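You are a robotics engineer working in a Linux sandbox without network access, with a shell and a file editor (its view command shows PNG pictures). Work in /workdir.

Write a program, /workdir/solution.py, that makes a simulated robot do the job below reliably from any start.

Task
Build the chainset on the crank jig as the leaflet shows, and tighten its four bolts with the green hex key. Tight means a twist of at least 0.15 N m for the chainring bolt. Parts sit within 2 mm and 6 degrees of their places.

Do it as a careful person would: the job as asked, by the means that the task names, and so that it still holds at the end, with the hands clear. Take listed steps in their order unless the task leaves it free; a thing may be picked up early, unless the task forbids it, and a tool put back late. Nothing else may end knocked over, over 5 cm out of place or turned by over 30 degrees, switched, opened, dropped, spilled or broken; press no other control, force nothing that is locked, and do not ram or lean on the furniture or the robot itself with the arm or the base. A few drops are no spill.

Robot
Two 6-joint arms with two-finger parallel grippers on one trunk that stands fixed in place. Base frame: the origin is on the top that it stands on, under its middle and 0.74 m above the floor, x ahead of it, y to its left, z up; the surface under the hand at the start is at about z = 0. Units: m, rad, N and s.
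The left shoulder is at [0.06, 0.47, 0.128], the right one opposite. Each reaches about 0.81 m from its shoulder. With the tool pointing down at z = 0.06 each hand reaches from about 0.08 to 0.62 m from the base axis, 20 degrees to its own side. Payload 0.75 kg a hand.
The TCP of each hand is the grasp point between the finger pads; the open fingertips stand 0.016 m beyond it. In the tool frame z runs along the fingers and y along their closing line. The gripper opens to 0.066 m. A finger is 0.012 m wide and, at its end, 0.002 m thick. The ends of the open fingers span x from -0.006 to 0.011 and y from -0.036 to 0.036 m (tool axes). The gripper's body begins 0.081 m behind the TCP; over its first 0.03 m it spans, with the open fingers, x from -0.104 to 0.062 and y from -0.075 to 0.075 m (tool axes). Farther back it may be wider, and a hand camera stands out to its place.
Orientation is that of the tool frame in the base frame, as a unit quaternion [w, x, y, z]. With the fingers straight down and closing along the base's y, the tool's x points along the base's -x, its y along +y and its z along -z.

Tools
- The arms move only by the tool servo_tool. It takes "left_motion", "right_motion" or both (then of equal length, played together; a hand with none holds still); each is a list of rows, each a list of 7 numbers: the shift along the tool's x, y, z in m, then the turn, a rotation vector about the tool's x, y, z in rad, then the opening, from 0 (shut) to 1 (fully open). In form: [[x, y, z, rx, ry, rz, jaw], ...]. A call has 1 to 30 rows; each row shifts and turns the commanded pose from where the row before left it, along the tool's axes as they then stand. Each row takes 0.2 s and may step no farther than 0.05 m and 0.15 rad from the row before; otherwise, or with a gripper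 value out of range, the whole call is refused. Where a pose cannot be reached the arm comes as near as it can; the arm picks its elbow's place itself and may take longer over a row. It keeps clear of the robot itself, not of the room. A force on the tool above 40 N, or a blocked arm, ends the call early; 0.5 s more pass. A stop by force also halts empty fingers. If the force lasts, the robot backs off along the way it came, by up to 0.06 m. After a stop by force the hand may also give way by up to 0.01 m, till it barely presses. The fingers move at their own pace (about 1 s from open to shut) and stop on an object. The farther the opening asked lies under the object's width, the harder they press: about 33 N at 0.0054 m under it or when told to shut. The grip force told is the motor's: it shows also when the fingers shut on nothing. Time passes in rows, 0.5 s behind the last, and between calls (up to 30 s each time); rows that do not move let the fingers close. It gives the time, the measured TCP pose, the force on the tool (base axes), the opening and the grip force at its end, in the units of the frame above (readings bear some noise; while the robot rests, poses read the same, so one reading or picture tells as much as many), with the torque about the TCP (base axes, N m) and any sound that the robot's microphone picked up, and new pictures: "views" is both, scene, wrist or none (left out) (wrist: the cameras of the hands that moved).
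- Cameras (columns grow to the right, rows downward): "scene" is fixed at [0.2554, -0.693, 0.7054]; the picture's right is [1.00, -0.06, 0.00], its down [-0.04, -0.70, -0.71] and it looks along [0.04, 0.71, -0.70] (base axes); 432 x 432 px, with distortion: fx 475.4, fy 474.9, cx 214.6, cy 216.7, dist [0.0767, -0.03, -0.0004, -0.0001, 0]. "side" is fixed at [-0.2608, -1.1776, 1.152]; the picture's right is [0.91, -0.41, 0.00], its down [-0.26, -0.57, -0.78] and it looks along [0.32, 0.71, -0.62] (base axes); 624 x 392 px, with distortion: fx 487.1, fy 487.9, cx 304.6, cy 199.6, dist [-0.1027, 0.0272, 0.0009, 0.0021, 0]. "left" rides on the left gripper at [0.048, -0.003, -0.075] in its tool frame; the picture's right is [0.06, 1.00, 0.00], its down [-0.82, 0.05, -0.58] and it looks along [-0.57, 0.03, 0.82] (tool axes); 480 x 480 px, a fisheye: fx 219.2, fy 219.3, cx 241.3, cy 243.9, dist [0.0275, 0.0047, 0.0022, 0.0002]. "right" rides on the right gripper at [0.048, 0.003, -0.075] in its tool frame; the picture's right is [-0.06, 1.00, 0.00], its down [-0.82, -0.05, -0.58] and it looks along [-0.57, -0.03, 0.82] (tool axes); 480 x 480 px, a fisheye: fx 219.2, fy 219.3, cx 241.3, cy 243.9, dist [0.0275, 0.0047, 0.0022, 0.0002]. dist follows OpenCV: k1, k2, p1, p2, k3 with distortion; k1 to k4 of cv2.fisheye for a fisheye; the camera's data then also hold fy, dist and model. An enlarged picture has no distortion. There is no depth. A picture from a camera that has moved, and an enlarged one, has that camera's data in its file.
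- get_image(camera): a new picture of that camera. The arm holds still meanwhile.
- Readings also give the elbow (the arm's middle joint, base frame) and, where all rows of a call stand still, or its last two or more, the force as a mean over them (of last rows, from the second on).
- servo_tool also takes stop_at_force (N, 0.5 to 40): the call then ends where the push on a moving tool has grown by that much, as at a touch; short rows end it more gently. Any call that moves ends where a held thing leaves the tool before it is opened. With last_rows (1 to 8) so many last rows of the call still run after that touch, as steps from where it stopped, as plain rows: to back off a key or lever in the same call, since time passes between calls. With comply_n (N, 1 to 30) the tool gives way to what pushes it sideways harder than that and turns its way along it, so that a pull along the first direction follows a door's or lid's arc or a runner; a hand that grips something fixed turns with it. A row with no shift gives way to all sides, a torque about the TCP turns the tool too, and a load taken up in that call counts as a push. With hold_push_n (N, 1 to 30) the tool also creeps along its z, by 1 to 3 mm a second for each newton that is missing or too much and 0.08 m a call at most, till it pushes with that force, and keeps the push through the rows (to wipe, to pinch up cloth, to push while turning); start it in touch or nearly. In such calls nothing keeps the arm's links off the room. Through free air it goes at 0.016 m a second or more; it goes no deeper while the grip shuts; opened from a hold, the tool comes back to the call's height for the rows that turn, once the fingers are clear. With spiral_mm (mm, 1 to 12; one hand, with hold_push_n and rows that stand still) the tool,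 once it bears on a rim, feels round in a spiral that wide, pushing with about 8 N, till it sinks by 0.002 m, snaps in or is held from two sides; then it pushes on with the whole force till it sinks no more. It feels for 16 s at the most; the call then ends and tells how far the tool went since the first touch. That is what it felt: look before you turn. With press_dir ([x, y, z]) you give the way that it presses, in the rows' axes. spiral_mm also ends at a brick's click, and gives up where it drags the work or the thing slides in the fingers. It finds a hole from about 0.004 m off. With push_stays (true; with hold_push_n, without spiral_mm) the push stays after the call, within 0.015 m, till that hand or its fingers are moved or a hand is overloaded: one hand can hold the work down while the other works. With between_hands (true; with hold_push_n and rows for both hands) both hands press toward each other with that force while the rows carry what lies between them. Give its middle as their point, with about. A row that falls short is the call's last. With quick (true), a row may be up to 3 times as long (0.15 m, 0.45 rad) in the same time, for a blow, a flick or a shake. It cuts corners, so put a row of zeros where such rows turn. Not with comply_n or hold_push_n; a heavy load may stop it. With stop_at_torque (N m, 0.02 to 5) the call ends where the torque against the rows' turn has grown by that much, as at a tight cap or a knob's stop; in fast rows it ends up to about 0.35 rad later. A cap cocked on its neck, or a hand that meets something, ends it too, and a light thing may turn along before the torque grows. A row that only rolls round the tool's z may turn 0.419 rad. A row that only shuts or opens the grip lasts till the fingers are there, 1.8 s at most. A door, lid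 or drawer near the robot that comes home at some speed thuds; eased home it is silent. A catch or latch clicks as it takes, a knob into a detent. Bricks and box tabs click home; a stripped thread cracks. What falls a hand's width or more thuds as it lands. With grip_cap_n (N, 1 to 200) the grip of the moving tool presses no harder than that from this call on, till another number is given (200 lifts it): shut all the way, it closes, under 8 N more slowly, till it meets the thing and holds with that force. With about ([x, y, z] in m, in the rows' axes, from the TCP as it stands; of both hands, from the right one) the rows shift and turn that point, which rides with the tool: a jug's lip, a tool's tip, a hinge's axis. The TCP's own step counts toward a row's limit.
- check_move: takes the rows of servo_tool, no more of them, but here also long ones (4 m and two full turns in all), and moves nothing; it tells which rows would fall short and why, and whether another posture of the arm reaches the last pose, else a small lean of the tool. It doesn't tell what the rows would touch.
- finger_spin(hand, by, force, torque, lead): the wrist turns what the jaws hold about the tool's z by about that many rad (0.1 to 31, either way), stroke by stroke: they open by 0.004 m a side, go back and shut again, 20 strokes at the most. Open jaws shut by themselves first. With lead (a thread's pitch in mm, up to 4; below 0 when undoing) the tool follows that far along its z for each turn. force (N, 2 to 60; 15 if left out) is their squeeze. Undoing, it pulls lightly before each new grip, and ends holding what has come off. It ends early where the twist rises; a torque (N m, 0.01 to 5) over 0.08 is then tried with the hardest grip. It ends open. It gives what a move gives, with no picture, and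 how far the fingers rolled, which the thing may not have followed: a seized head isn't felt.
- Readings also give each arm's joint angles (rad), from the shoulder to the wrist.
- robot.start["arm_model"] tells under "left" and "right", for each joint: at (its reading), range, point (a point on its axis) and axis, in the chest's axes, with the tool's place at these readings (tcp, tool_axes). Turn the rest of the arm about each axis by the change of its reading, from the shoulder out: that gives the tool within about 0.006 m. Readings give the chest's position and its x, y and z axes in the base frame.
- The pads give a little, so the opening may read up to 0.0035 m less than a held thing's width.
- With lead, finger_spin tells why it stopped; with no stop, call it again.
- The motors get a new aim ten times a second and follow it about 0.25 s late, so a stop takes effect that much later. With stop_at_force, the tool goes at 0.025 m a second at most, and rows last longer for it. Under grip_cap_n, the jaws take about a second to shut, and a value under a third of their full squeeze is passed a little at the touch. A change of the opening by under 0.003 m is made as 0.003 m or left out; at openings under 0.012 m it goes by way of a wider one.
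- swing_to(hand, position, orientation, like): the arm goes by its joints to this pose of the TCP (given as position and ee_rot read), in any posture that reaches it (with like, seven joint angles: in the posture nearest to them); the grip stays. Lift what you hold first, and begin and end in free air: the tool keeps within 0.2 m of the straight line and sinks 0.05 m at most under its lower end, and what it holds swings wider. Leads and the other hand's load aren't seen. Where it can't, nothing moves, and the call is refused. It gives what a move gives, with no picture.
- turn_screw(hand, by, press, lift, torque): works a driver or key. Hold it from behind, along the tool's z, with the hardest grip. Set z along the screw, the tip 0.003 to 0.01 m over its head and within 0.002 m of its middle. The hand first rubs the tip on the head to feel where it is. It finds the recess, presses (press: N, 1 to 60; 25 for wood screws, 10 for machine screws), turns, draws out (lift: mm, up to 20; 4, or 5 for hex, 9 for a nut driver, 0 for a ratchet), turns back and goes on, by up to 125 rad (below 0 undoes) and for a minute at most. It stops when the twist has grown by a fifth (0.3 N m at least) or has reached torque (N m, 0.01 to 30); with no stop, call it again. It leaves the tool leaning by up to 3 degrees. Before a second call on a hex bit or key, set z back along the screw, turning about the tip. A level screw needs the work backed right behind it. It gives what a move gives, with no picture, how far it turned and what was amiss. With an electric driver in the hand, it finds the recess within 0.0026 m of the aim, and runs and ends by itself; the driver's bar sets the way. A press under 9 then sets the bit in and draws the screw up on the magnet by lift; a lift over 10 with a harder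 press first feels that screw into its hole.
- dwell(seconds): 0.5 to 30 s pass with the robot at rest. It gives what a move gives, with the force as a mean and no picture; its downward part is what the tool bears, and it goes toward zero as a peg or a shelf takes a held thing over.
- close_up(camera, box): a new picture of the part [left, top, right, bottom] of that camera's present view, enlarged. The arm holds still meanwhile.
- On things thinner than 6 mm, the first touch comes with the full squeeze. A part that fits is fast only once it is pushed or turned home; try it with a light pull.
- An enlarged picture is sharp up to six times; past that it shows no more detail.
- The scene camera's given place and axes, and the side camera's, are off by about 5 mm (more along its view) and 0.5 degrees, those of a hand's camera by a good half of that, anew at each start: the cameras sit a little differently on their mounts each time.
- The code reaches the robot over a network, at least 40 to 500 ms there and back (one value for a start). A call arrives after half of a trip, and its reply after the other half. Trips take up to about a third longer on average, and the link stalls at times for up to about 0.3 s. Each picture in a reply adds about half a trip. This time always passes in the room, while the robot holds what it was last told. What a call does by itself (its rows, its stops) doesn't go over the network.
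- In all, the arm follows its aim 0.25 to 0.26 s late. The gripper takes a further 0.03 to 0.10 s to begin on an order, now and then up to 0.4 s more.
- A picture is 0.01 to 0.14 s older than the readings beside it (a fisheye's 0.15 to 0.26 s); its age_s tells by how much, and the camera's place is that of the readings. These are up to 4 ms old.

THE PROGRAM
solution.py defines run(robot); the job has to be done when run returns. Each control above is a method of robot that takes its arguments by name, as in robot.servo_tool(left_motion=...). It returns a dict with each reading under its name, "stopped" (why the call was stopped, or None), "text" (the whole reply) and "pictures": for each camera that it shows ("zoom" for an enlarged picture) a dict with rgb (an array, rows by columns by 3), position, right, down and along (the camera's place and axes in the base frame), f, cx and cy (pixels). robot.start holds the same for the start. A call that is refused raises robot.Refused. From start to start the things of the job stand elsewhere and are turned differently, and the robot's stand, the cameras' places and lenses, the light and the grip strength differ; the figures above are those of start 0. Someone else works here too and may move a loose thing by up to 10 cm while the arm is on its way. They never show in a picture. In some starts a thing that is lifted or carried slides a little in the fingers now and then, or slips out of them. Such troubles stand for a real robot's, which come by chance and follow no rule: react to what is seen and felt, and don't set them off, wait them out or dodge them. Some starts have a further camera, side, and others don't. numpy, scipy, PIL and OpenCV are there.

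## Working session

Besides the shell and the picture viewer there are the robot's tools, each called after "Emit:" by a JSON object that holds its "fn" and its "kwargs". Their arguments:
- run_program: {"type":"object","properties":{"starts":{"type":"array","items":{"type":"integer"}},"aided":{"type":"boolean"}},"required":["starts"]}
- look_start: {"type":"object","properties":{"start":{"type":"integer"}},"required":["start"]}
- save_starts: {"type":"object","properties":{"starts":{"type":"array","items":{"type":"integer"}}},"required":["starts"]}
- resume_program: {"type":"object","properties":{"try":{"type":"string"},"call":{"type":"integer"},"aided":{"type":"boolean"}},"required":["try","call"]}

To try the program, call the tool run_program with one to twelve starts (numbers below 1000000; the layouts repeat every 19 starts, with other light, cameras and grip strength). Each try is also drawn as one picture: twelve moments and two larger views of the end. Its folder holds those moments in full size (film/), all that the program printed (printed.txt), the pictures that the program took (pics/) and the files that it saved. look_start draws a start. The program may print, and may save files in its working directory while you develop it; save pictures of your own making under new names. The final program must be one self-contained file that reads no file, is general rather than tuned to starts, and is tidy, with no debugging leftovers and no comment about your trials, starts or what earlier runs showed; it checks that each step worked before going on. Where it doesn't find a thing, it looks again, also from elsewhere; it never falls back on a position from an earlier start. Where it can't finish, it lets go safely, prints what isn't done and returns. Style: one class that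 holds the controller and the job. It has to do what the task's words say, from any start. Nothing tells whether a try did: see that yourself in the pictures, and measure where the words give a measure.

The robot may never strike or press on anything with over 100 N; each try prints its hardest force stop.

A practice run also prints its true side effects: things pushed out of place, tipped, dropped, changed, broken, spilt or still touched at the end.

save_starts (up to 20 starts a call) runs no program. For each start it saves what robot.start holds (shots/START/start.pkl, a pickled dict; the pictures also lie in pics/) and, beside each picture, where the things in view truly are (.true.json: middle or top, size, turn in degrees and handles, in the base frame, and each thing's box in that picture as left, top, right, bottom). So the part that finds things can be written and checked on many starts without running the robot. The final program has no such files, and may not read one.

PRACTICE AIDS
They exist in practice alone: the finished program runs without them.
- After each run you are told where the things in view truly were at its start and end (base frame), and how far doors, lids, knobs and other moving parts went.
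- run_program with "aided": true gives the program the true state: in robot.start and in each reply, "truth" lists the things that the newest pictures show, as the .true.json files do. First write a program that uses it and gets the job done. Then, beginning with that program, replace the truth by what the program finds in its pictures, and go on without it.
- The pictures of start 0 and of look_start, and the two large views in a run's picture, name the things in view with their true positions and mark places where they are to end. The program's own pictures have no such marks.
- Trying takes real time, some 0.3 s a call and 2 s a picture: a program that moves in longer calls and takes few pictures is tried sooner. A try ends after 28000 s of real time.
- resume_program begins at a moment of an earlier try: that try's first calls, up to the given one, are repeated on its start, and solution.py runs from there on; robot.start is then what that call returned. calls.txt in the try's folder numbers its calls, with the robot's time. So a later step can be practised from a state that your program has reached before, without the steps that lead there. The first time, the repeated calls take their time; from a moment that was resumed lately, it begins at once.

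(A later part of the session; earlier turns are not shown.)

```bash
cd /workdir; cat src/b_parts.py; sed -n 195,287p src/c_vision.py
```

```text
# ---------------------------------------------------------------- the kit

POST_ANGLES = np.array([45, 135, 225, 315]) * DEG
POSTS = polar(38.0, POST_ANGLES)
CRANK_LENGTH, POST_TOP, SPIDER_TOP = 165.0, 33.0, 16.0
BOARD_TOP, BORE = 12.0, 5.3
BOLT_HEAD, BOLT_SHANK, BOLT_RADIUS = 8.0, 10.0, 6.5
KEY_LENGTH, KEY_HANDLE = 103.0, 19.0
RIMS = {'guard': (61.8, 81.0), 'big': (59.0, 74.7), 'small': (45.5, 58.6)}
LARGE, ROUND = ('crank', *RIMS), ('spacer', 'bolt')
RIM_SPOTS = {'guard': (-20, 0, 20), 'big': (-20, 0, 20), 'small': (-90 / 7, 0, 90 / 7)}

# Places on the board: x runs along it from the guard's end, y toward the leaflet.
JIG_HUB = at(-35, -75, 38)
STANDS = {'crank': at(-75, 100, 20), 'guard': at(-265, 70, 24), 'big': at(225, 75, 24), 'small': at(-225, -96, 24)}
PEGS = [at(195 + 36 * k, -62, 20) for k in range(4)]
KEY_STAND = at(345, -10, 12)
KEY_BLOCK_TOP = 46.8
RACK = np.array([249, -125, 24])
# Heights over the crank's foot; a bolt stands at its own before it is turned, and at BOLT_HOME when it is down.
STACK = {'guard': 16.0, 'big': 23.0, 'spacer': 26.0, 'small': 31.0, 'bolt': 31.0}
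BOLT_HOME, PITCH = 24.2, 1.25


def board_shape():
    rack = [oblong(181.3, 316.7, -136.7, -113.3)] + [circle(4.1, (195 + 36 * k, -125), True) for k in range(4)]
    solids = [prism([oblong(-369.4, 369.4, -159.4, 159.4)], 0, BOARD_TOP, pitch=5, fillet=1.0),
              prism(rack, BOARD_TOP, 23.8),
              prism([oblong(-15.9, 15.9, -15.9, 15.9) + KEY_STAND[:2, 3]], BOARD_TOP, KEY_BLOCK_TOP),
              prism([oblong(-74.85, 154.85, -119.85, -30.15)], BOARD_TOP, 25.5, 'top foot', 3, fillet=0.7)]
    for name, offset, half in (('small', 24.35, 51), ('guard', 34.05, 71), ('big', 31.4, 65.7)):
        solids += [prism([oblong(-half, half, y - 2.8, y + 2.8) + STANDS[name][:2, 3]], BOARD_TOP, 23.6, pitch=3,
                         weight=0.5) for y in (-offset, offset)]
    solids += [prism([oblong(x - 4.5, x + 4.5, -24.8, 24.8) + STANDS['crank'][:2, 3]], BOARD_TOP, 19.8, pitch=3,
                     weight=0.5) for x in (40.1, 135.1)]
    for peg in PEGS:
        solids += [prism([circle(7.18, peg[:2, 3])], BOARD_TOP, 20, weight=0.5),
                   prism([circle(3.62, peg[:2, 3])], 20, 22.7, 'top side', weight=0.3)]
    for x, shoulder in ((0, 14.7), (CRANK_LENGTH, 11.75)):
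        centre = JIG_HUB[:2, 3] + (x, 0)
        solids += [prism([circle(shoulder, centre)], 25.5, 37.9), prism([circle(6.85, centre)], 37.9, 49.6, pitch=1),
                   prism([circle(4.83, centre)], 49.6, 52, 'top', 1)]
    return shape(solids)


def crank_shape():
    pedal = (CRANK_LENGTH, 0)
    solids = [prism([circle(16.6), circle(7.13, hole=True)], 0, 21.1),
              prism([circle(16.6), circle(8.13, hole=True)], 21.1, 21.8, 'top', 1),
              prism([circle(13.3, pedal), circle(7.13, pedal, True)], 0, 12.9),
              prism([mirrored([(12, 12.26), (155, 7.64)])], 1, 11, 'top foot', 3, weight=0.6),
              prism([mirrored([(12, 10.9), (155, 6.3)])], 11, 12, 'top', 3, weight=0.6)]
    for angle, post in zip(POST_ANGLES, POSTS):
        solids += [prism([turned(mirrored([(10, 10.3), (42.6, 8.05), (45.8, 4.9)]), angle)], 8.1, 15.3, 'top foot',
                         weight=0.4),
                   prism([turned(mirrored([(10, 9.4), (42.6, 7.15), (44.9, 4.9)]), angle)], 15.3, SPIDER_TOP, 'top',
                         weight=0.4),
                   prism([circle(4.98, post)], SPIDER_TOP, POST_TOP - 0.5, 'foot side', 1),
                   prism([circle(4.4, post), circle(3.4, post, True)], POST_TOP - 0.5, POST_TOP, 'top', 0.5)]
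    return shape(solids)


def ring_shape(rim, inner, boss=0.0):
    solids = [prism([rim, circle(inner, hole=True, corners=120)], 0, 3, 'top foot', 2)]
    lug = mirrored([(29.5, 4.9), (33.1, 9.5), (inner + 2, 9.5)])
    for angle, post in zip(POST_ANGLES, POSTS):
        solids.append(prism([turned(lug, angle), circle(BORE, post, True)], 0, 3, 'top foot', 0.8))
        if boss:
            solids.append(prism([circle(7.85, post), circle(BORE, post, True)], 3, 3 + boss, 'top', 0.8))
    return shape(solids)


def bolt_shape():
    top = BOLT_SHANK + BOLT_HEAD
    return shape([prism([circle(2.75)], 0, 1.3, 'foot', 0.5, weight=0.7),
                  prism([circle(3.9)], 1.3, BOLT_SHANK, 'foot side', 0.5, fillet=0.6, weight=0.3),
                  prism([circle(BOLT_RADIUS)], BOLT_SHANK, top - 4, 'foot side', 0.5),
                  prism([circle(BOLT_RADIUS), circle(4.5, hole=True)], top - 4, top, 'top side', 0.5, fillet=0.65),
                  prism([circle(5.2), circle(3.65, hole=True)], top - 4, top, 'top', 0.5)],
                 streaks=[(*spot, z) for spot in circle(BOLT_RADIUS, corners=120) for z in np.arange(11, 17.5, 0.8)])


def toothed(count, root, tip):
    along = np.array([0, 0.17, 0.27, 0.43, 0.57, 0.73, 0.83])
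    rise = np.array([0, 0.13, 0.37, 1, 1, 0.37, 0.13])
    angles = (np.arange(count)[:, None] + along).ravel() * 2 * np.pi / count
    return polar(np.tile(root + rise * (tip - root), count), angles)


SHAPES = {
    'board': board_shape(),
    'crank': crank_shape(),
    'guard': ring_shape(circle(80.96, corners=120), 61.7, boss=4),
    'big': ring_shape(toothed(36, 68.88, 75.05), 58.95),
    'small': ring_shape(toothed(28, 52.8, 58.85), 45.5),
    'spacer': shape([prism([circle(8.25), circle(BORE, hole=True)], 0.3, 4.5, 'foot side', 0.7, weight=0.4),
                     prism([circle(8.15), circle(5.8, hole=True)], 4.5, 5, 'top', 0.7)]),
    'bolt': bolt_shape(),
    'key': shape([prism([circle(3.44, corners=6)], 0, 6, 'foot side', 0.25, fillet=0.2),
                  prism([circle(3.44, corners=6)], 6, KEY_LENGTH - KEY_HANDLE, 'side'),
                  prism([rounded(-7.82, 7.82, -34.8, 34.8, 4.5)], KEY_LENGTH - KEY_HANDLE, KEY_LENGTH, fillet=4.5)]),
    'mast': shape([prism([circle(60)], 0, 75, ''), prism([circle(38)], 75, 600, '')]),
    'foot': shape([prism([circle(radius)], 0, top, '') for radius, top in ((105, 25), (75, 80), (55, 170))]),
}
THREAD = np.array([(*spot, z) for spot in circle(3.9, corners=24) for z in np.arange(1.5, 9, 0.5)])
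MIDDLES = {'crank': (50, 0, 6), **dict.fromkeys(RIMS, (0, 0, 1.5)), 'spacer': (0, 0, 2.5), 'bolt': (0, 0, 11),
           'key': (0, 0, 60)}
# How each part can rest on a level surface, and the yaws (in degrees) that tell its looks apart.
RESTS = {'crank': [(at(-50), range(0, 360, 4))],
         **dict.fromkeys(RIMS, [(at(), range(0, 90, 5))]),
         'spacer': [(frame((0, 0, 8.25 * np.sin(tilt * DEG)), EY * tilt * DEG), range(0, 360, 15 if tilt else 360))
                    for tilt in (0, 30, 60, 90)],
         'bolt': [(frame((-11, 0, BOLT_RADIUS), EY * np.pi / 2), range(0, 360, 10)),
                  (frame((-10.4, 0, 2.8), EY * 71 * DEG), range(0, 360, 10)), (frame(18 * EZ, EX * np.pi), [0])],
         'key': [(frame((-60, 0, 3.2), EY * 87 * DEG), range(0, 360, 4))]}


def kind_of(name):
    return name.rstrip('0123456789')


def seats_of(kind, post=None):
    """The poses, alike by the part's symmetry, in which it belongs, each with a cost."""
    if kind not in STACK:
        return [(JIG_HUB if kind == 'crank' else KEY_STAND, 0)]
    if post is None:
        return [(JIG_HUB @ at(z=STACK[kind], yaw=k * np.pi / 2), 3 * bool(k)) for k in range(4)]
    return [(JIG_HUB @ at(*POSTS[post], STACK[kind], yaw * DEG), 0) for yaw in range(0, 360, 10)]


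def holds(kind, pose):
    """Where a part at this pose can be pinched: point, closing direction, width, depths of the tips, and cost."""
    if kind in ROUND:
        upright = abs(pose[2, 2]) > 0.93
        ways = [polar(1, a * DEG) for a in range(0, 180, 15)] if upright else [np.cross(EZ, pose[:3, 2])]
        if kind == 'spacer':
            return [(apply(pose, MIDDLES[kind]), way, 16.5, (3.3, 2.3), 0) for way in ways]
        if upright:
            return [(apply(pose, (0, 0, BOLT_SHANK + 4)), way, 13, (5, 3.5), 0) for way in ways]
        across = [(apply(pose, (0, 0, BOLT_SHANK + up)), apply(at(yaw=skew * DEG), ways[0]), 13, (5, 3.5), cost)
                  for up, skew, cost in ((4, 0, 0), (0.5, 0, 1.2), (4, 24, 2.5), (4, -24, 2.5))]
        return across + [(apply(pose, (0, 0, 9)) + aside * unit(ways[0]), pose[:3, 2], 18, (4, 2), 1.5 + abs(aside) / 4)
                         for aside in (0, 2.5, -2.5)]
    if kind == 'crank':
        found = [((x, 0, 6), EY, 22.5, (8, 5.5), abs(x - 56) / 30) for x in (56, 70, 85)]
    else:
        inner, outer = RIMS[kind]
        found = [((*polar((inner + outer) / 2, a * DEG), 1.5), (*polar(1, a * DEG), 0), outer - inner, (4, 2), 0.6)
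                 for a in np.ravel(np.arange(0, 360, 90)[:, None] + RIM_SPOTS[kind])]
        if kind != 'small':
            found += [((*polar(45, a), 1.5), (*polar(1, a + np.pi / 2), 0), 19, (4, 2), 0) for a in POST_ANGLES]
    return [(apply(pose, point), pose[:3, :3] @ closing, *rest) for point, closing, *rest in found]


def grip_of(kind, pose, tool):
    """A part's pose in the tool's frame once the fingers have squared it up.

    A round part is taken as turned with its x axis away from the wrist.
    """
    grip = inv(tool) @ pose
    if kind == 'spacer' and grip[2, 2] > 0:
        grip = grip @ frame(5 * EZ, EX * np.pi)
    if kind == 'bolt' and abs(grip[1, 2]) < 0.7:
        head = apply(grip, (0, 0, BOLT_SHANK + 4))
        grip = frame(head, np.cross(grip[:3, 2], unit(grip[:3, 2] * (1, 0, 1)))) @ frame(-head) @ grip
    if kind in ROUND:
        grip = grip @ at(yaw=bearing(inv(grip)[:2, :3] @ (0.1, 0, 1)))
    return grip


    return np.linalg.solve(firmness, np.linalg.solve(found.cov, found.step)), 4 * np.linalg.inv(firmness)


def edge_field(view, pixels, shown):
    """Across which way (as a doubled angle) the colours change, in a picture that is laid out on a grid."""
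    spacing = np.median(norm(np.array(np.gradient(pixels, axis=(0, 1)))).min(0)[shown])
    tones = np.log(lookup(cv2.GaussianBlur(view.rgb.astype(np.float32), (0, 0), max(0.8, 0.45 * spacing)), pixels) + 12)
    tones = 3 * tones - 2 * tones.mean(2, keepdims=True)
    east, north = (cv2.Scharr(tones, cv2.CV_32F, *order, scale=1 / 32) for order in ((1, 0), (0, 1)))
    clear = cv2.erode(shown.astype(np.float32), np.ones((5, 5))) / ((east ** 2 + north ** 2).mean(2) + 0.015 ** 2)
    return [cv2.GaussianBlur(part.mean(2) * clear, (0, 0), 0.6) for part in (east ** 2 - north ** 2, 2 * east * north)]


def edge_pattern(pieces, sight, focal, cell):
    """The edge field that pieces about the origin would leave on the plane z = 0 when seen from `sight`."""
    rows = []
    for p in pieces:
        eye, streaks = apply(inv(p.pose), sight), p.shape.streaks
        streaks = streaks[unit(streaks * (1, 1, 0)) @ unit(eye) > 0.4]
        samples = edge_samples(p.shape, eye, focal)
        samples = samples[~blocked(p.shape, eye, samples[:, 6:9])]
        rows += [np.c_[apply(p.pose, streaks), np.tile([*p.pose[:3, 2], 0.4], (len(streaks), 1))],
                 np.c_[apply(p.pose, samples[:, :3]), samples[:, 3:6] @ p.pose[:3, :3].T, np.ones(len(samples))]]
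    rows = np.vstack(rows)
    spots, tangents = ((v - v[:, 2:] * sight / sight[2])[:, :2] for v in (rows[:, :3], rows[:, 3:6]))
    spots = np.rint(spots / cell).astype(int)
    half = np.abs(spots).max()
    pattern = np.zeros((2 * half + 1, 2 * half + 1, 2), np.float32)
    pattern[spots[:, 1] + half, spots[:, 0] + half] = -polar(rows[:, 6], 2 * bearing(tangents.T))
    return pattern / norm(pattern).sum()


def level_grid(middle, span, cell):
    ticks = np.arange(-span, span + cell, cell)
    return np.dstack([*np.meshgrid(ticks, ticks), np.zeros((len(ticks),) * 2)]) + middle


def sweep(view, camera, pieces, screens, grid, poses, count):
    """Likely places of a group of pieces that has one of the poses, shifted to anywhere on a level grid.

    `camera` and the screens are in the grid's frame. Gives the best few (score, pose).
    """
    seen = apply(inv(camera), grid)
    middle, cell, coarse = grid.mean((0, 1)), grid[0, 1, 0] - grid[0, 0, 0], seen[::2, ::2]
    covered = hidden_by(shifted(screens, inv(camera)), coarse.reshape(-1, 3)).reshape(coarse.shape[:2])
    shown = in_picture(view, seen) & (cv2.resize(covered.astype(np.uint8), seen.shape[:2]) == 0)
    if not shown.any():
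        return []
    field, peaks = edge_field(view, project(view, seen), shown), []
    for pose in poses:
        pattern = edge_pattern(shifted(pieces, at(z=-middle[2]) @ pose), camera[:3, 3] - middle, view.f[0], cell)
        scores = sum(cv2.filter2D(field[k], -1, pattern[..., k], borderType=cv2.BORDER_CONSTANT) for k in (0, 1))
        tops = np.argwhere((scores == cv2.dilate(scores, np.ones((7, 7)))) & (scores > 0.5 * scores.max()))
        tops = sorted(tops, key=lambda top: -scores[top[0], top[1]])[:count]
        peaks += [(scores[row, col], at(*grid[row, col, :2]) @ pose) for row, col in tops]
    best = []
    for score, pose in sorted(peaks, key=lambda peak: -peak[0]):
        if len(best) < count and all(apart(pose, other, 12) > 8 * cell for _, other in best):
            best.append((score, pose))
    return best


def specks(view, seen, heights, shown):
    """Small things that stand out from the surface that they lie on, as (row, column), the clearest first.

    `seen` is a level grid of points on the bench's surfaces (in the camera's frame), of which `shown` are in sight.
    """
    colours = np.log(lookup(cv2.GaussianBlur(view.rgb.astype(np.float32), (0, 0), 1), project(view, seen)) + 12)
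    east, north = (cv2.Scharr(colours.mean(2), cv2.CV_32F, *order, scale=1 / 32) for order in ((1, 0), (0, 1)))
    slopes = np.dstack([east ** 2 + north ** 2, east ** 2 - north ** 2, 2 * east * north])
    scores = np.zeros(heights.shape, np.float32)
    for level in np.unique(heights[shown]):
        own = cv2.erode((shown & (heights == level)).astype(np.float32), np.ones((3, 3)), iterations=2)
        if own.sum() < 150:
            continue

        def around(values, weights, width):
            blurred = cv2.GaussianBlur(np.dstack([values, np.ones_like(own)]) * weights[..., None], (0, 0), width)
            return blurred[..., :-1] / (blurred[..., -1:] + 1e-5)

        odd, grain = np.zeros_like(own), around(slopes, own, 2)
        rough = np.maximum(grain[..., 0] - norm(grain[..., 1:]), 0) / 0.04 ** 2
        for _ in range(2):
            change = colours - around(colours, own * (1.02 - odd) ** 2, 7)
            light = change.mean(2)
            odd = (norm(change - light[..., None]) / 0.06) ** 2 + np.where(light > 0, light / 0.15, light / 0.6) ** 2
            odd = own * (odd + rough) / (1 + odd + rough)
        scores += own * (odd - around(odd, own, 14)[..., 0])
    scores = cv2.GaussianBlur(scores, (0, 0), 2.5)
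    tops = np.argwhere((scores == cv2.dilate(scores, np.ones((15, 15)))) & (scores > 0.14))
    return sorted(tops, key=lambda top: -scores[top[0], top[1]])
```

```bash
cd /workdir; cat src/d_arm.py; cat src/i_bolts.py
```

```text
# ---------------------------------------------------------------- arms

SHOULDER = {'left': np.array([60.0, 470.0, 128.0]), 'right': np.array([60.0, -470.0, 128.0])}
MIRROR = {'left': np.array([-1, 1, 1, -1, 1, -1]), 'right': np.ones(6)}
FULL_OPENING, ELBOW_LEFTMOST = 66.0, 490.0
UPPER_ARM, FOREARM, HAND = (59.55, 300.0), 300.0, 199.7
JOINT_LOW = np.array([-3.054, -1.815, 0.20, -3.054, -1.832, -3.054])
JOINT_HIGH = np.array([3.054, 1.221, 3.106, 3.054, 2.199, 3.054])
JOINT_AXES = np.array([EZ, EY, EY, EX, EY, EX])
LINKS = [np.eye(4), frame((UPPER_ARM[0], 0, UPPER_ARM[1]), (0, -np.pi / 2, 0)), at(FOREARM), np.eye(4), np.eye(4),
         frame((HAND, 0, 0), (0, np.pi / 2, 0))]
FOREARM_POINTS = np.array(list(itertools.product(np.linspace(0, FOREARM, 11), (-22, 22), (-22, 22))))
HAND_BALLS = np.array([(x, side * y, z, radius) for side in (1, -1) for x, y, z, radius in (
    (0, 0, -163, 44), (-110, 26, -120, 0), (63, 10, -94, 0), (0, 39, -79, 41), (0, 38, -33, 25), (2, 32, -3, 15))])


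def chain(side, joints):
    """The frames that the six joints turn, and the tool's."""
    pose, frames = frame(SHOULDER[side]), []
    for axis, angle, link in zip(JOINT_AXES, joints, LINKS):
        frames.append(pose @ frame(turn=axis * angle))
        pose = frames[-1] @ link
    return frames + [pose]


def forward(side, joints):
    return chain(side, joints)[-1]


def jacobian(side, joints):
    """Shift of the TCP and turn of the tool (base axes) for each joint."""
    *frames, tool = chain(side, joints)
    axes = np.array([f[:3, :3] @ axis for f, axis in zip(frames, JOINT_AXES)])
    return np.c_[np.cross(axes, tool[:3, 3] - np.array(frames)[:, :3, 3]), axes].T


def backward(side, tool):
    """Joint angles (elbow up, wrist bent down) for a tool pose, or None where it is too far."""
    wrist = tool[:3, 3] - HAND * tool[:3, 2] - SHOULDER[side]
    upper, span = np.hypot(*UPPER_ARM), norm(wrist)
    if not 120 < span < upper + FOREARM:
        return None
    slant = np.arctan2(*UPPER_ARM)
    lift = np.arccos((upper ** 2 + span ** 2 - FOREARM ** 2) / (2 * upper * span))
    bend = np.pi - np.arccos((upper ** 2 + FOREARM ** 2 - span ** 2) / (2 * upper * FOREARM))
    joints = [np.arctan2(wrist[1], wrist[0]), np.arccos(wrist[2] / span) - lift - slant, bend + slant]
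    forearm = frame(turn=EZ * joints[0]) @ frame(turn=EY * (joints[1] + joints[2] - np.pi / 2))
    m = forearm[:3, :3].T @ tool[:3, :3] @ LINKS[-1][:3, :3].T
    return np.array(joints + [np.arctan2(m[1, 0], -m[2, 0]), np.arccos(np.clip(m[0, 0], -1, 1)),
                              np.arctan2(m[0, 1], m[0, 2])])


def elbow_reach(joints):
    return UPPER_ARM[0] * np.cos(joints[1]) + UPPER_ARM[1] * np.sin(joints[1])


def leeway(side, joints):
    """How far the joints stay from their ends and from a stretched elbow or wrist (negative: out of reach)."""
    if joints is None:
        return -1.0
    elbow = SHOULDER[side][1] + np.sin(joints[0]) * elbow_reach(joints)
    return min((joints - JOINT_LOW).min(), (JOINT_HIGH - joints).min(), joints[2] - 0.4, joints[4] - 0.2,
               (ELBOW_LEFTMOST - elbow) / 100)


def own_gap(joints, tool):
    """The room to spare between the hand and its own arm's foot and upper arm, for a pose taken from the shoulder.

    A margin is kept everywhere but just over the table, where things have to be fetched.
    """
    points, upper = apply(tool, HAND_BALLS[:, :3]), np.r_[polar(np.sin(joints[1]), joints[0]), np.cos(joints[1])]
    beside = points - np.outer(np.clip(points @ upper, 0, UPPER_ARM[1]), upper)
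    corner = np.c_[np.abs(points[:, :2]), points[:, 2]] - (43, 43, -71)
    gaps = np.array([norm(beside) - 48, norm(corner) - 54, norm(points + 98 * EZ) - 104]) - HAND_BALLS[:, 3]
    return gaps.min() - np.clip(tool[2, 3] + 83, -8, 20)


def passable(path):
    return all(joints is not None for joints in path)


def lead(joints, way):
    """How far the motors' aims lie from joints that are moving each way: by their friction, and by their sag."""
    lever = elbow_reach(joints) + 0.5 * FOREARM * np.sin(joints[1] + joints[2])
    friction = np.array([2.4, 8.2 + 0.0385 * lever, 7.3, 3.4, 3.8, 3.5])
    return 1e-3 * (friction * way - [0, 6.2 + 0.0535 * lever, 6, 0, 0, 0])


def hand_pose(point, heading, lean=0.0):
    """Tool pose at a point: its camera faces along `heading`, and its wrist leans that way by `lean`."""
    return at(*point, heading) @ frame(turn=(0, np.pi + lean, 0))


def adjoint(pose):
    """Carries a small shift and turn out of a frame that has this pose."""
    turn = pose[:3, :3]
    return np.block([[turn, np.cross(pose[:3, 3], turn.T).T], [np.zeros((3, 3)), turn]])


def read_pose(reply, side):
    w, *vector = reply[side + '_ee_rot']
    return frame(np.array(reply[side + '_position']) * 1000, Rotation.from_quat([*vector, w]).as_rotvec())


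def read_joints(reply, side):
    """The joint readings, sharpened by the finer reading of the tool's place."""
    joints = np.delete(reply[side + '_joint angles'], 2) * MIRROR[side]
    read, reckoned = read_pose(reply, side), forward(side, joints)
    miss = np.r_[read[:3, 3] - reckoned[:3, 3], six_of(read @ inv(reckoned))[3:]]
    trust = np.repeat([1 / 0.1, 1 / 0.001], 3)
    rows = np.vstack([jacobian(side, joints) * trust[:, None], np.eye(6) / 0.0006])
    return joints + np.linalg.lstsq(rows, np.r_[miss * trust, np.zeros(6)], rcond=None)[0]


# ---------------------------------------------------------------- hands (in the tool's frame)

TIP_Z, TIP_MIDDLE, TIP_HALF = 15.55, 3.2, 4.96
PADS = at(TIP_MIDDLE, 0, TIP_Z - 3)
HAND_BOXES = [((-22, 24), (-76, 76), (-105, -79)), ((-110, -30), (-24, 24), (-140, -88)),
              ((-32, 32), (-35, 35), (-225, -105)), ((24, 63), (-12, 12), (-88, -63))]
HAND_POINTS = np.vstack([list(itertools.product(*(np.linspace(*span, int(np.ptp(span) / 18) + 2) for span in box)))
                         for box in HAND_BOXES])
# The leans (in degrees) at which a part may be pinched, each with a cost.
LEANS = {**dict.fromkeys(LARGE, {0: 0, 15: 0.4, -15: 0.4, 25: 0.6, 35: 0.9, -30: 0.9}),
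         'spacer': {30: 0, 35: 0.1, 38: 0.2, 20: 0.25, 10: 0.5, 0: 0.75, -45: 1, -55: 1, 50: 1.2},
         'bolt': {0: 0, 15: 0.1, -15: 0.1, 30: 0.2, -45: 0.2, -38: 0.3, -30: 0.5, 37: 0.5, 45: 1, 54: 1}}


def finger_section(back):
    """The spans in x and y of a finger, so far behind its tip; y counts from the half opening."""
    return ((TIP_MIDDLE - TIP_HALF - 0.345 * back, TIP_MIDDLE + TIP_HALF + 0.189 * back),
            (0.096 * back - 0.09, 1.5 + 0.465 * back))


def both_fingers(points, opening):
    return [(np.array(points) + EY * opening / 2) * (1, side, 1) for side in (1, -1)]


@functools.lru_cache(64)
def finger_points(opening):
    points = [(x, y, TIP_Z - back) for back in (0, 2, 5, 9, 14, 20, 27, 35, 44, 54, 65, 78)
              for x, y in itertools.product(*(np.linspace(*span, n) for span, n in zip(finger_section(back), (5, 3))))]
    return np.vstack(both_fingers(points + list(itertools.product([31], (5, 17, 29), (-44, -60))), opening))


def finger_outline(opening):
    """The fingers' edges that their own camera sees against the bench."""
    ((far, near), (inner, outer)), ((far_up, near_up), (inner_up, outer_up)) = finger_section(0), finger_section(34)
    edges = [((far + 0.5, inner, TIP_Z), (near - 0.5, inner, TIP_Z)),
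             ((far, inner, TIP_Z), (far_up, inner_up, TIP_Z - 34)),
             ((near, outer, TIP_Z), (near_up, outer_up, TIP_Z - 34))]
    return Record(name='fingers', shape=wires(np.vstack(both_fingers(edges, opening)), 0.7), pose=np.eye(4))


def finger_shade(opening, pad=0.8):
    """What the hand hides from a camera."""
    wedge = [(x, y, TIP_Z - back) for back in (-pad, 72)
             for x, y in itertools.product(*(np.add(span, (-pad, pad)) for span in finger_section(back)))]
    wedge += list(itertools.product((-27, 22), (7, 34), [-80]))
    knuckle = [(x, y, z) for x, z in ((19, -36), (30, -45), (32, -54), (29, -62), (19, -64)) for y in (4, 30)]
    hulls = both_fingers(wedge, opening) + both_fingers(knuckle, opening)
    hulls += [list(itertools.product(*box)) for box in HAND_BOXES[:3]]
    return Record(name='hand', shape=shape([], hulls), pose=np.eye(4))


def pinch_pose(point, heading, lean, depth):
    """The tool's pose with the middle of its pads at a point and the lowest corner of its tips `depth` below."""
    back = max(0.3, (depth - TIP_HALF * abs(np.sin(lean))) / np.cos(lean))
    aside = np.sign(lean) * max(0.0, TIP_HALF - (depth - back * np.cos(lean)) / max(abs(np.sin(lean)), 1e-6))
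    return hand_pose(point, heading, lean) @ at(aside - TIP_MIDDLE, 0, back - TIP_Z)


def way_out(tool):
    """The way that open fingers leave what lies between them."""
    return EZ if abs(tool[2, 1]) < 0.7 else -tool[:3, 2]


def pinches(kind, pose, from_top=False):
    """The ways to take a part at this pose: the tool's pose, the width between the fingers, and a cost.

    The key is taken by an end of its handle or, `from_top`, in line with its shaft.
    """
    if kind == 'key' and from_top:
        return [(pose @ at(z=KEY_LENGTH - 3, yaw=yaw * DEG) @ frame(turn=EX * np.pi), 16, 0) for yaw in (90, -90)]
    if kind == 'key':
        return [(pose @ at(yaw=end) @ at(0, 26, KEY_LENGTH - KEY_HANDLE / 2, slant * DEG) @ frame(turn=EX * np.pi / 2)
                 @ at(yaw=np.pi * (slant > 0)) @ at(-TIP_MIDDLE, 0, 4.5 - TIP_Z), KEY_HANDLE, abs(slant) / 100)
                for end, slant in itertools.product((0, np.pi), range(-90, 91, 10)) if abs(slant) >= 20]
    found = []
    for point, closing, width, depths, extra in holds(kind, pose):
        for flip, (lean, cost), depth in itertools.product((1, -1), LEANS[kind].items(), depths):
            tool = pinch_pose(point, bearing(closing) + flip * np.pi / 2, lean * DEG, depth)
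            unseen = kind in LARGE and (inv(tool) @ pose)[0, 3] < -15
            found.append((tool, width, extra + cost + 0.4 * (depths[0] - depth) + 2 * unseen))
    return found


# ---------------------------------------------------------------- room on the bench

MAP_CORNER, MAP_SIZE = np.array([-700, -600]), np.array([1400, 1100])
LEAFLET_FOOT, LEAFLET_HALF = 172, 330


def terrain(pieces):
    """Heights of all that stands on the bench, a cell to the millimetre, widened by each of several margins."""
    x, y = (np.arange(size) + corner for size, corner in zip(MAP_SIZE, MAP_CORNER))
    heights = np.outer(np.clip(2.2 * (y - LEAFLET_FOOT), 0, 280), np.abs(x) < LEAFLET_HALF).astype(np.float32)
    patches = []
    for p in pieces:
        for solid in p.shape.solids:
            rings = [[apply(p.pose, np.c_[o, np.full(len(o), z)]) for o in solid.outlines]
                     for z in (solid.low[2], solid.high[2])]
            corners = np.vstack(rings[0] + rings[1])
            flat = abs(p.pose[2, 2]) > 0.9
            outlines = rings[1] if flat else [cv2.convexHull(corners[:, :2].astype(np.float32))[:, 0]]
            patches.append((corners[:, 2].max(), [o[:, :2] for o in outlines]))
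    drawn = np.zeros_like(heights)
    for top, outlines in sorted(patches, key=lambda patch: patch[0]):
        cv2.fillPoly(drawn, [np.rint((o - MAP_CORNER) * 16).astype(np.int32) for o in outlines], float(top), shift=4)
    heights = np.maximum(heights, drawn)
    discs = {margin: cv2.getStructuringElement(cv2.MORPH_ELLIPSE, (2 * abs(margin) + 1,) * 2)
             for margin in (-3, 0, 2, 4, 10)}
    return {margin: (cv2.erode if margin < 0 else cv2.dilate)(heights, disc) for margin, disc in discs.items()}


def height_at(heights, points):
    cells = np.clip(np.rint(np.asarray(points)[..., :2] - MAP_CORNER).astype(int), 0, MAP_SIZE - 1)
    return heights[cells[..., 1], cells[..., 0]]


def draped(heights, grid):
    return np.dstack([grid[..., :2], height_at(heights, grid)])


def headroom(heights, points):
    return (points[:, 2] - height_at(heights, points)).min()


def crowding(ground, tool, fingers):
    """A cost for how near the hand comes to other things; infinite where it would do more than brush them."""
    body, points = headroom(ground[10], apply(tool, HAND_POINTS)), apply(tool, fingers)
    if body < 5 or min(headroom(ground[-3], points), headroom(ground[0], points[fingers[:, 2] == TIP_Z])) < -0.5:
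        return np.inf
    return max(0, 15 - body) / 10 + sum(cost for margin, cost in ((0, 6), (2, 1.5), (4, 0.5))
                                        if headroom(ground[margin], points) < -0.5)


    # ------------------------------------------------------------ bolts and key

    def built(self, without):
        """The terrain as it will be with the rings on the crank."""
        places = {**self.places, **{name: seats_of(kind_of(name), post)[0][0] for name, post in ORDER}}
        return terrain([piece(name, pose) for name, pose in places.items() if name != without] + self.fixtures())

    def clear_away(self, name):
        """Takes a bolt one step away from where the rings would shut it in; true once it lies clear."""
        ground, seats = self.built(name), seats_of('bolt', BOLTS[name])
        if self.holder(name):
            return self.lay_down(self.holder(name), self.stopovers(name, seats, ground))
        if name not in self.places:
            return not (name in self.lost and self.search([name]))
        now, then = ([pick.cost for pick in self.picks(name, g)] + [np.inf] for g in (self.ground([name]), ground))
        return then[0] <= max(now[0], 1.5) or self.take(name, self.plan(name, self.stopovers(name, seats, ground)))

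    def check_height(self, arm, name):
        """Looks at a bolt in its post; gives how far it has yet to go down, and how far it went since the last look."""
        seat = self.places[name]
        pose, score = self.measure(arm, self.look_at(arm, name, seat), name, seat, (0.1, 0.1, 3, 0.01, 0.01, 0.01))
        seen, captive = score > FITS['bolt'].sure, (seat - JIG_HUB)[2, 3] < STACK['bolt'] - 2.5
        if not (seen or captive):
            self.lose(name, seat)
            raise RuntimeError(f'{name} is no longer in its post')
        gone = (seat - pose)[2, 3] * seen
        self.places[name] = at(z=-gone) @ seat
        return (self.places[name] - JIG_HUB)[2, 3] - BOLT_HOME, gone

    def start_bolt(self, name):
        """Sets a bolt in its post and runs it nearly down with the fingers; true once that is done."""
        if not self.advance(name, seats_of('bolt', BOLTS[name])):
            return False
        arm = self.arms['left']
        self.park(self.other(arm))
        arm.jaw = 24

        def over_head(rise):
            return self.upright(arm, apply(self.places[name], (0, 0, BOLT_SHANK + 2 + TIP_Z + rise)), -2.75)

        self.travel(arm, over_head(22))
        self.check_height(arm, name)
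        self.slide(arm, over_head(2), 6)
        for _ in range(14):
            to_go, gone = self.check_height(arm, name)
            down = to_go < (1.3 if gone > 0.3 else 2.5)
            if down:
                break
            turn = min((to_go - 0.7) * 2 * np.pi / PITCH, 5.5)
            self.settle(arm, over_head(0), (0, 0, TIP_Z), (0.9, 1.3, 0.025, 0.15), tries=3)
            self.set_jaw(arm, 10)
            self.sink(arm, over_head(-1.2), 0.3, 1)
            self.twist(arm, turn)
            self.set_jaw(arm, 22)
            self.twist(arm, -turn)
        self.slide(arm, over_head(22), 6)
        return down

    def hand_over(self, giver):
        """Passes the key, upright, between the right hand at its handle's end and the left hand above it."""
        taker, (left, right) = self.other(giver), self.arms.values()
        options, ground, home = [], self.ground(), bearing((self.foot(right) - self.foot(left))[:3, 3])
        for number, (tool, width, cost) in enumerate(pinches('key', np.eye(4), taker is left)):
            tools = {taker.side: tool, giver.side: inv(giver.grip)}
            if taker is right:
                cost += self.placing(right, inv(tool), width, seats_of('key'), [0], ground).cost
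            if tools['left'][:3, 0] @ tools['right'][:3, 3] > 5:
                for x, y, turn in itertools.product(range(-180, 61, 40), (0, 50), (0, 0.3, -0.3, 0.6, -0.6)):
                    key = at(x, y, 100, home + turn - bearing(-tools['right'][:3, 2]))
                    strain = self.strain(left, key @ tools['left'], 45) + sum(
                        self.strain(right, key @ tools['right'] @ at(z=-back), 0) for back in (0, 90))
                    options.append(Record(cost=cost + strain + abs(turn) / 2, arm=taker, name='key', number=number,
                                          key=key, tool=tool, width=width, gap=8, from_top=taker is left))
        pick = min(options, key=lambda option: option.cost)
        self.park(taker)
        self.travel(giver, pick.key @ inv(giver.grip))
        self.check_load(giver, pick.key)
        self.places['key'] = self.tool(giver) @ giver.grip
        pick.tool, taker.jaw = self.places['key'] @ pick.tool, 40
        aside = {'left': at(-80, 0, 45),
                 'right': frame(90 * way_out(self.tool(right) if giver is right else pick.tool))}
        self.travel(taker, aside[taker.side] @ pick.tool)
        self.slide(taker, frame(40 * way_out(pick.tool)) @ pick.tool, 15)
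        self.pinch(pick)
        giver.held, parting = None, self.tool(giver)
        self.set_jaw(giver, 36)
        self.slide(giver, frame(40 * way_out(parting)) @ parting, 8)
        self.slide(giver, aside[giver.side] @ parting, 15)
        self.park(giver)
        self.measure_grip(taker, taker, self.photo(taker, outline('key', self.tool(taker) @ taker.grip), 20))

    def fetch_key(self):
        """Brings the key one step nearer to the left hand, which alone reaches all four bolts from above."""
        seats = seats_of('key')
        if self.holder('key'):
            self.regrip(self.holder('key'), seats)
        elif 'key' in self.places:
            picks = self.picks('key', self.ground(['key']))
            best = min(picks, key=lambda pick: pick.cost + 4 * (pick.arm.side == 'left'), default=None)
            self.take('key', self.plan('key', seats) or best)
        else:
            self.advance('key', seats)

    def draw_key(self, name):
        """Eases the key off and draws it out, watching that the chainset does not come up with it."""
        left, right = self.arms.values()
        seat, tip, lowest = self.places[name], left.grip[:3, 3], np.inf

        def bolt_height():
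            view = self.photo(right, outline(name, seat), 28)
            pose, score = self.measure(right, view, name, seat, (0.5, 0.5, 3, 0.02, 0.02, 0.01))
            return pose[2, 3] if score > FITS['bolt'].sure else max(pose[2, 3], seat[2, 3])

        for _ in range(8):
            for _ in range(6):
                if left.torque > -0.08:
                    self.twist(left, -0.04 - 0.2 * max(left.torque, 0), tip)
            self.twist(left, 0.06, tip)
            low, lowest = self.tool(left), min(lowest, bolt_height())
            self.slide(left, at(z=9.5) @ low, 1.5, free=False)
            if bolt_height() < lowest + 1.2:
                return self.slide(left, at(z=22) @ low, 4, free=False)
            self.slide(left, at(z=-2) @ low, 2, free=False)
            lowest += 0.3
        raise RuntimeError('the key sticks')

    def tighten(self, name):
        """Sets the key in a bolt and gives it one stroke; true once the bolt is tight."""
        left, right = self.arms.values()
        if not self.drives_key(left):
            return self.fetch_key()

        def head(rise=0):
            return apply(self.places[name], (0, 0, BOLT_SHANK + BOLT_HEAD + rise))

        def over_head(rise, roll=-2.3):
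            return self.upright(left, head(rise), roll, carried=left.grip[:3, 3])

        self.travel(left, over_head(25, 0.6))
        self.stand_by(right, head())
        self.check_height(right, name)
        left.doubt = np.diag([1.5, 1, 2.5, 0.03, 0.05, 0.01]) ** 2
        for rise, roll in ((25, 0.6), (22, -0.9), (18, -2.3), (5, -2.3)):
            self.slide(left, over_head(rise, roll), 30 if rise > 10 else 6)
            self.check_load(left, frame(head()))
        if norm(left.grip[:2, 3]) > 7 or left.grip[2, 3] > KEY_LENGTH + 5:
            return self.hand_over(left)
        if not self.thread(left, over_head(0) @ left.grip, 1.5, 0.6):
            return self.draw_key(name)
        self.sink(left, over_head(-7), 0.5, 1)
        while left.torque < TIGHT and left.joints[5] < 2.7:
            self.twist(left, 0.3 if left.torque < 0.15 else 0.1, left.grip[:3, 3])
        tight = left.torque >= TIGHT
        self.draw_key(name)
        return tight

    def put_key_back(self):
        left = self.arms['left']
        return self.hand_over(left) if self.drives_key(left) else self.advance('key', seats_of('key'))
```

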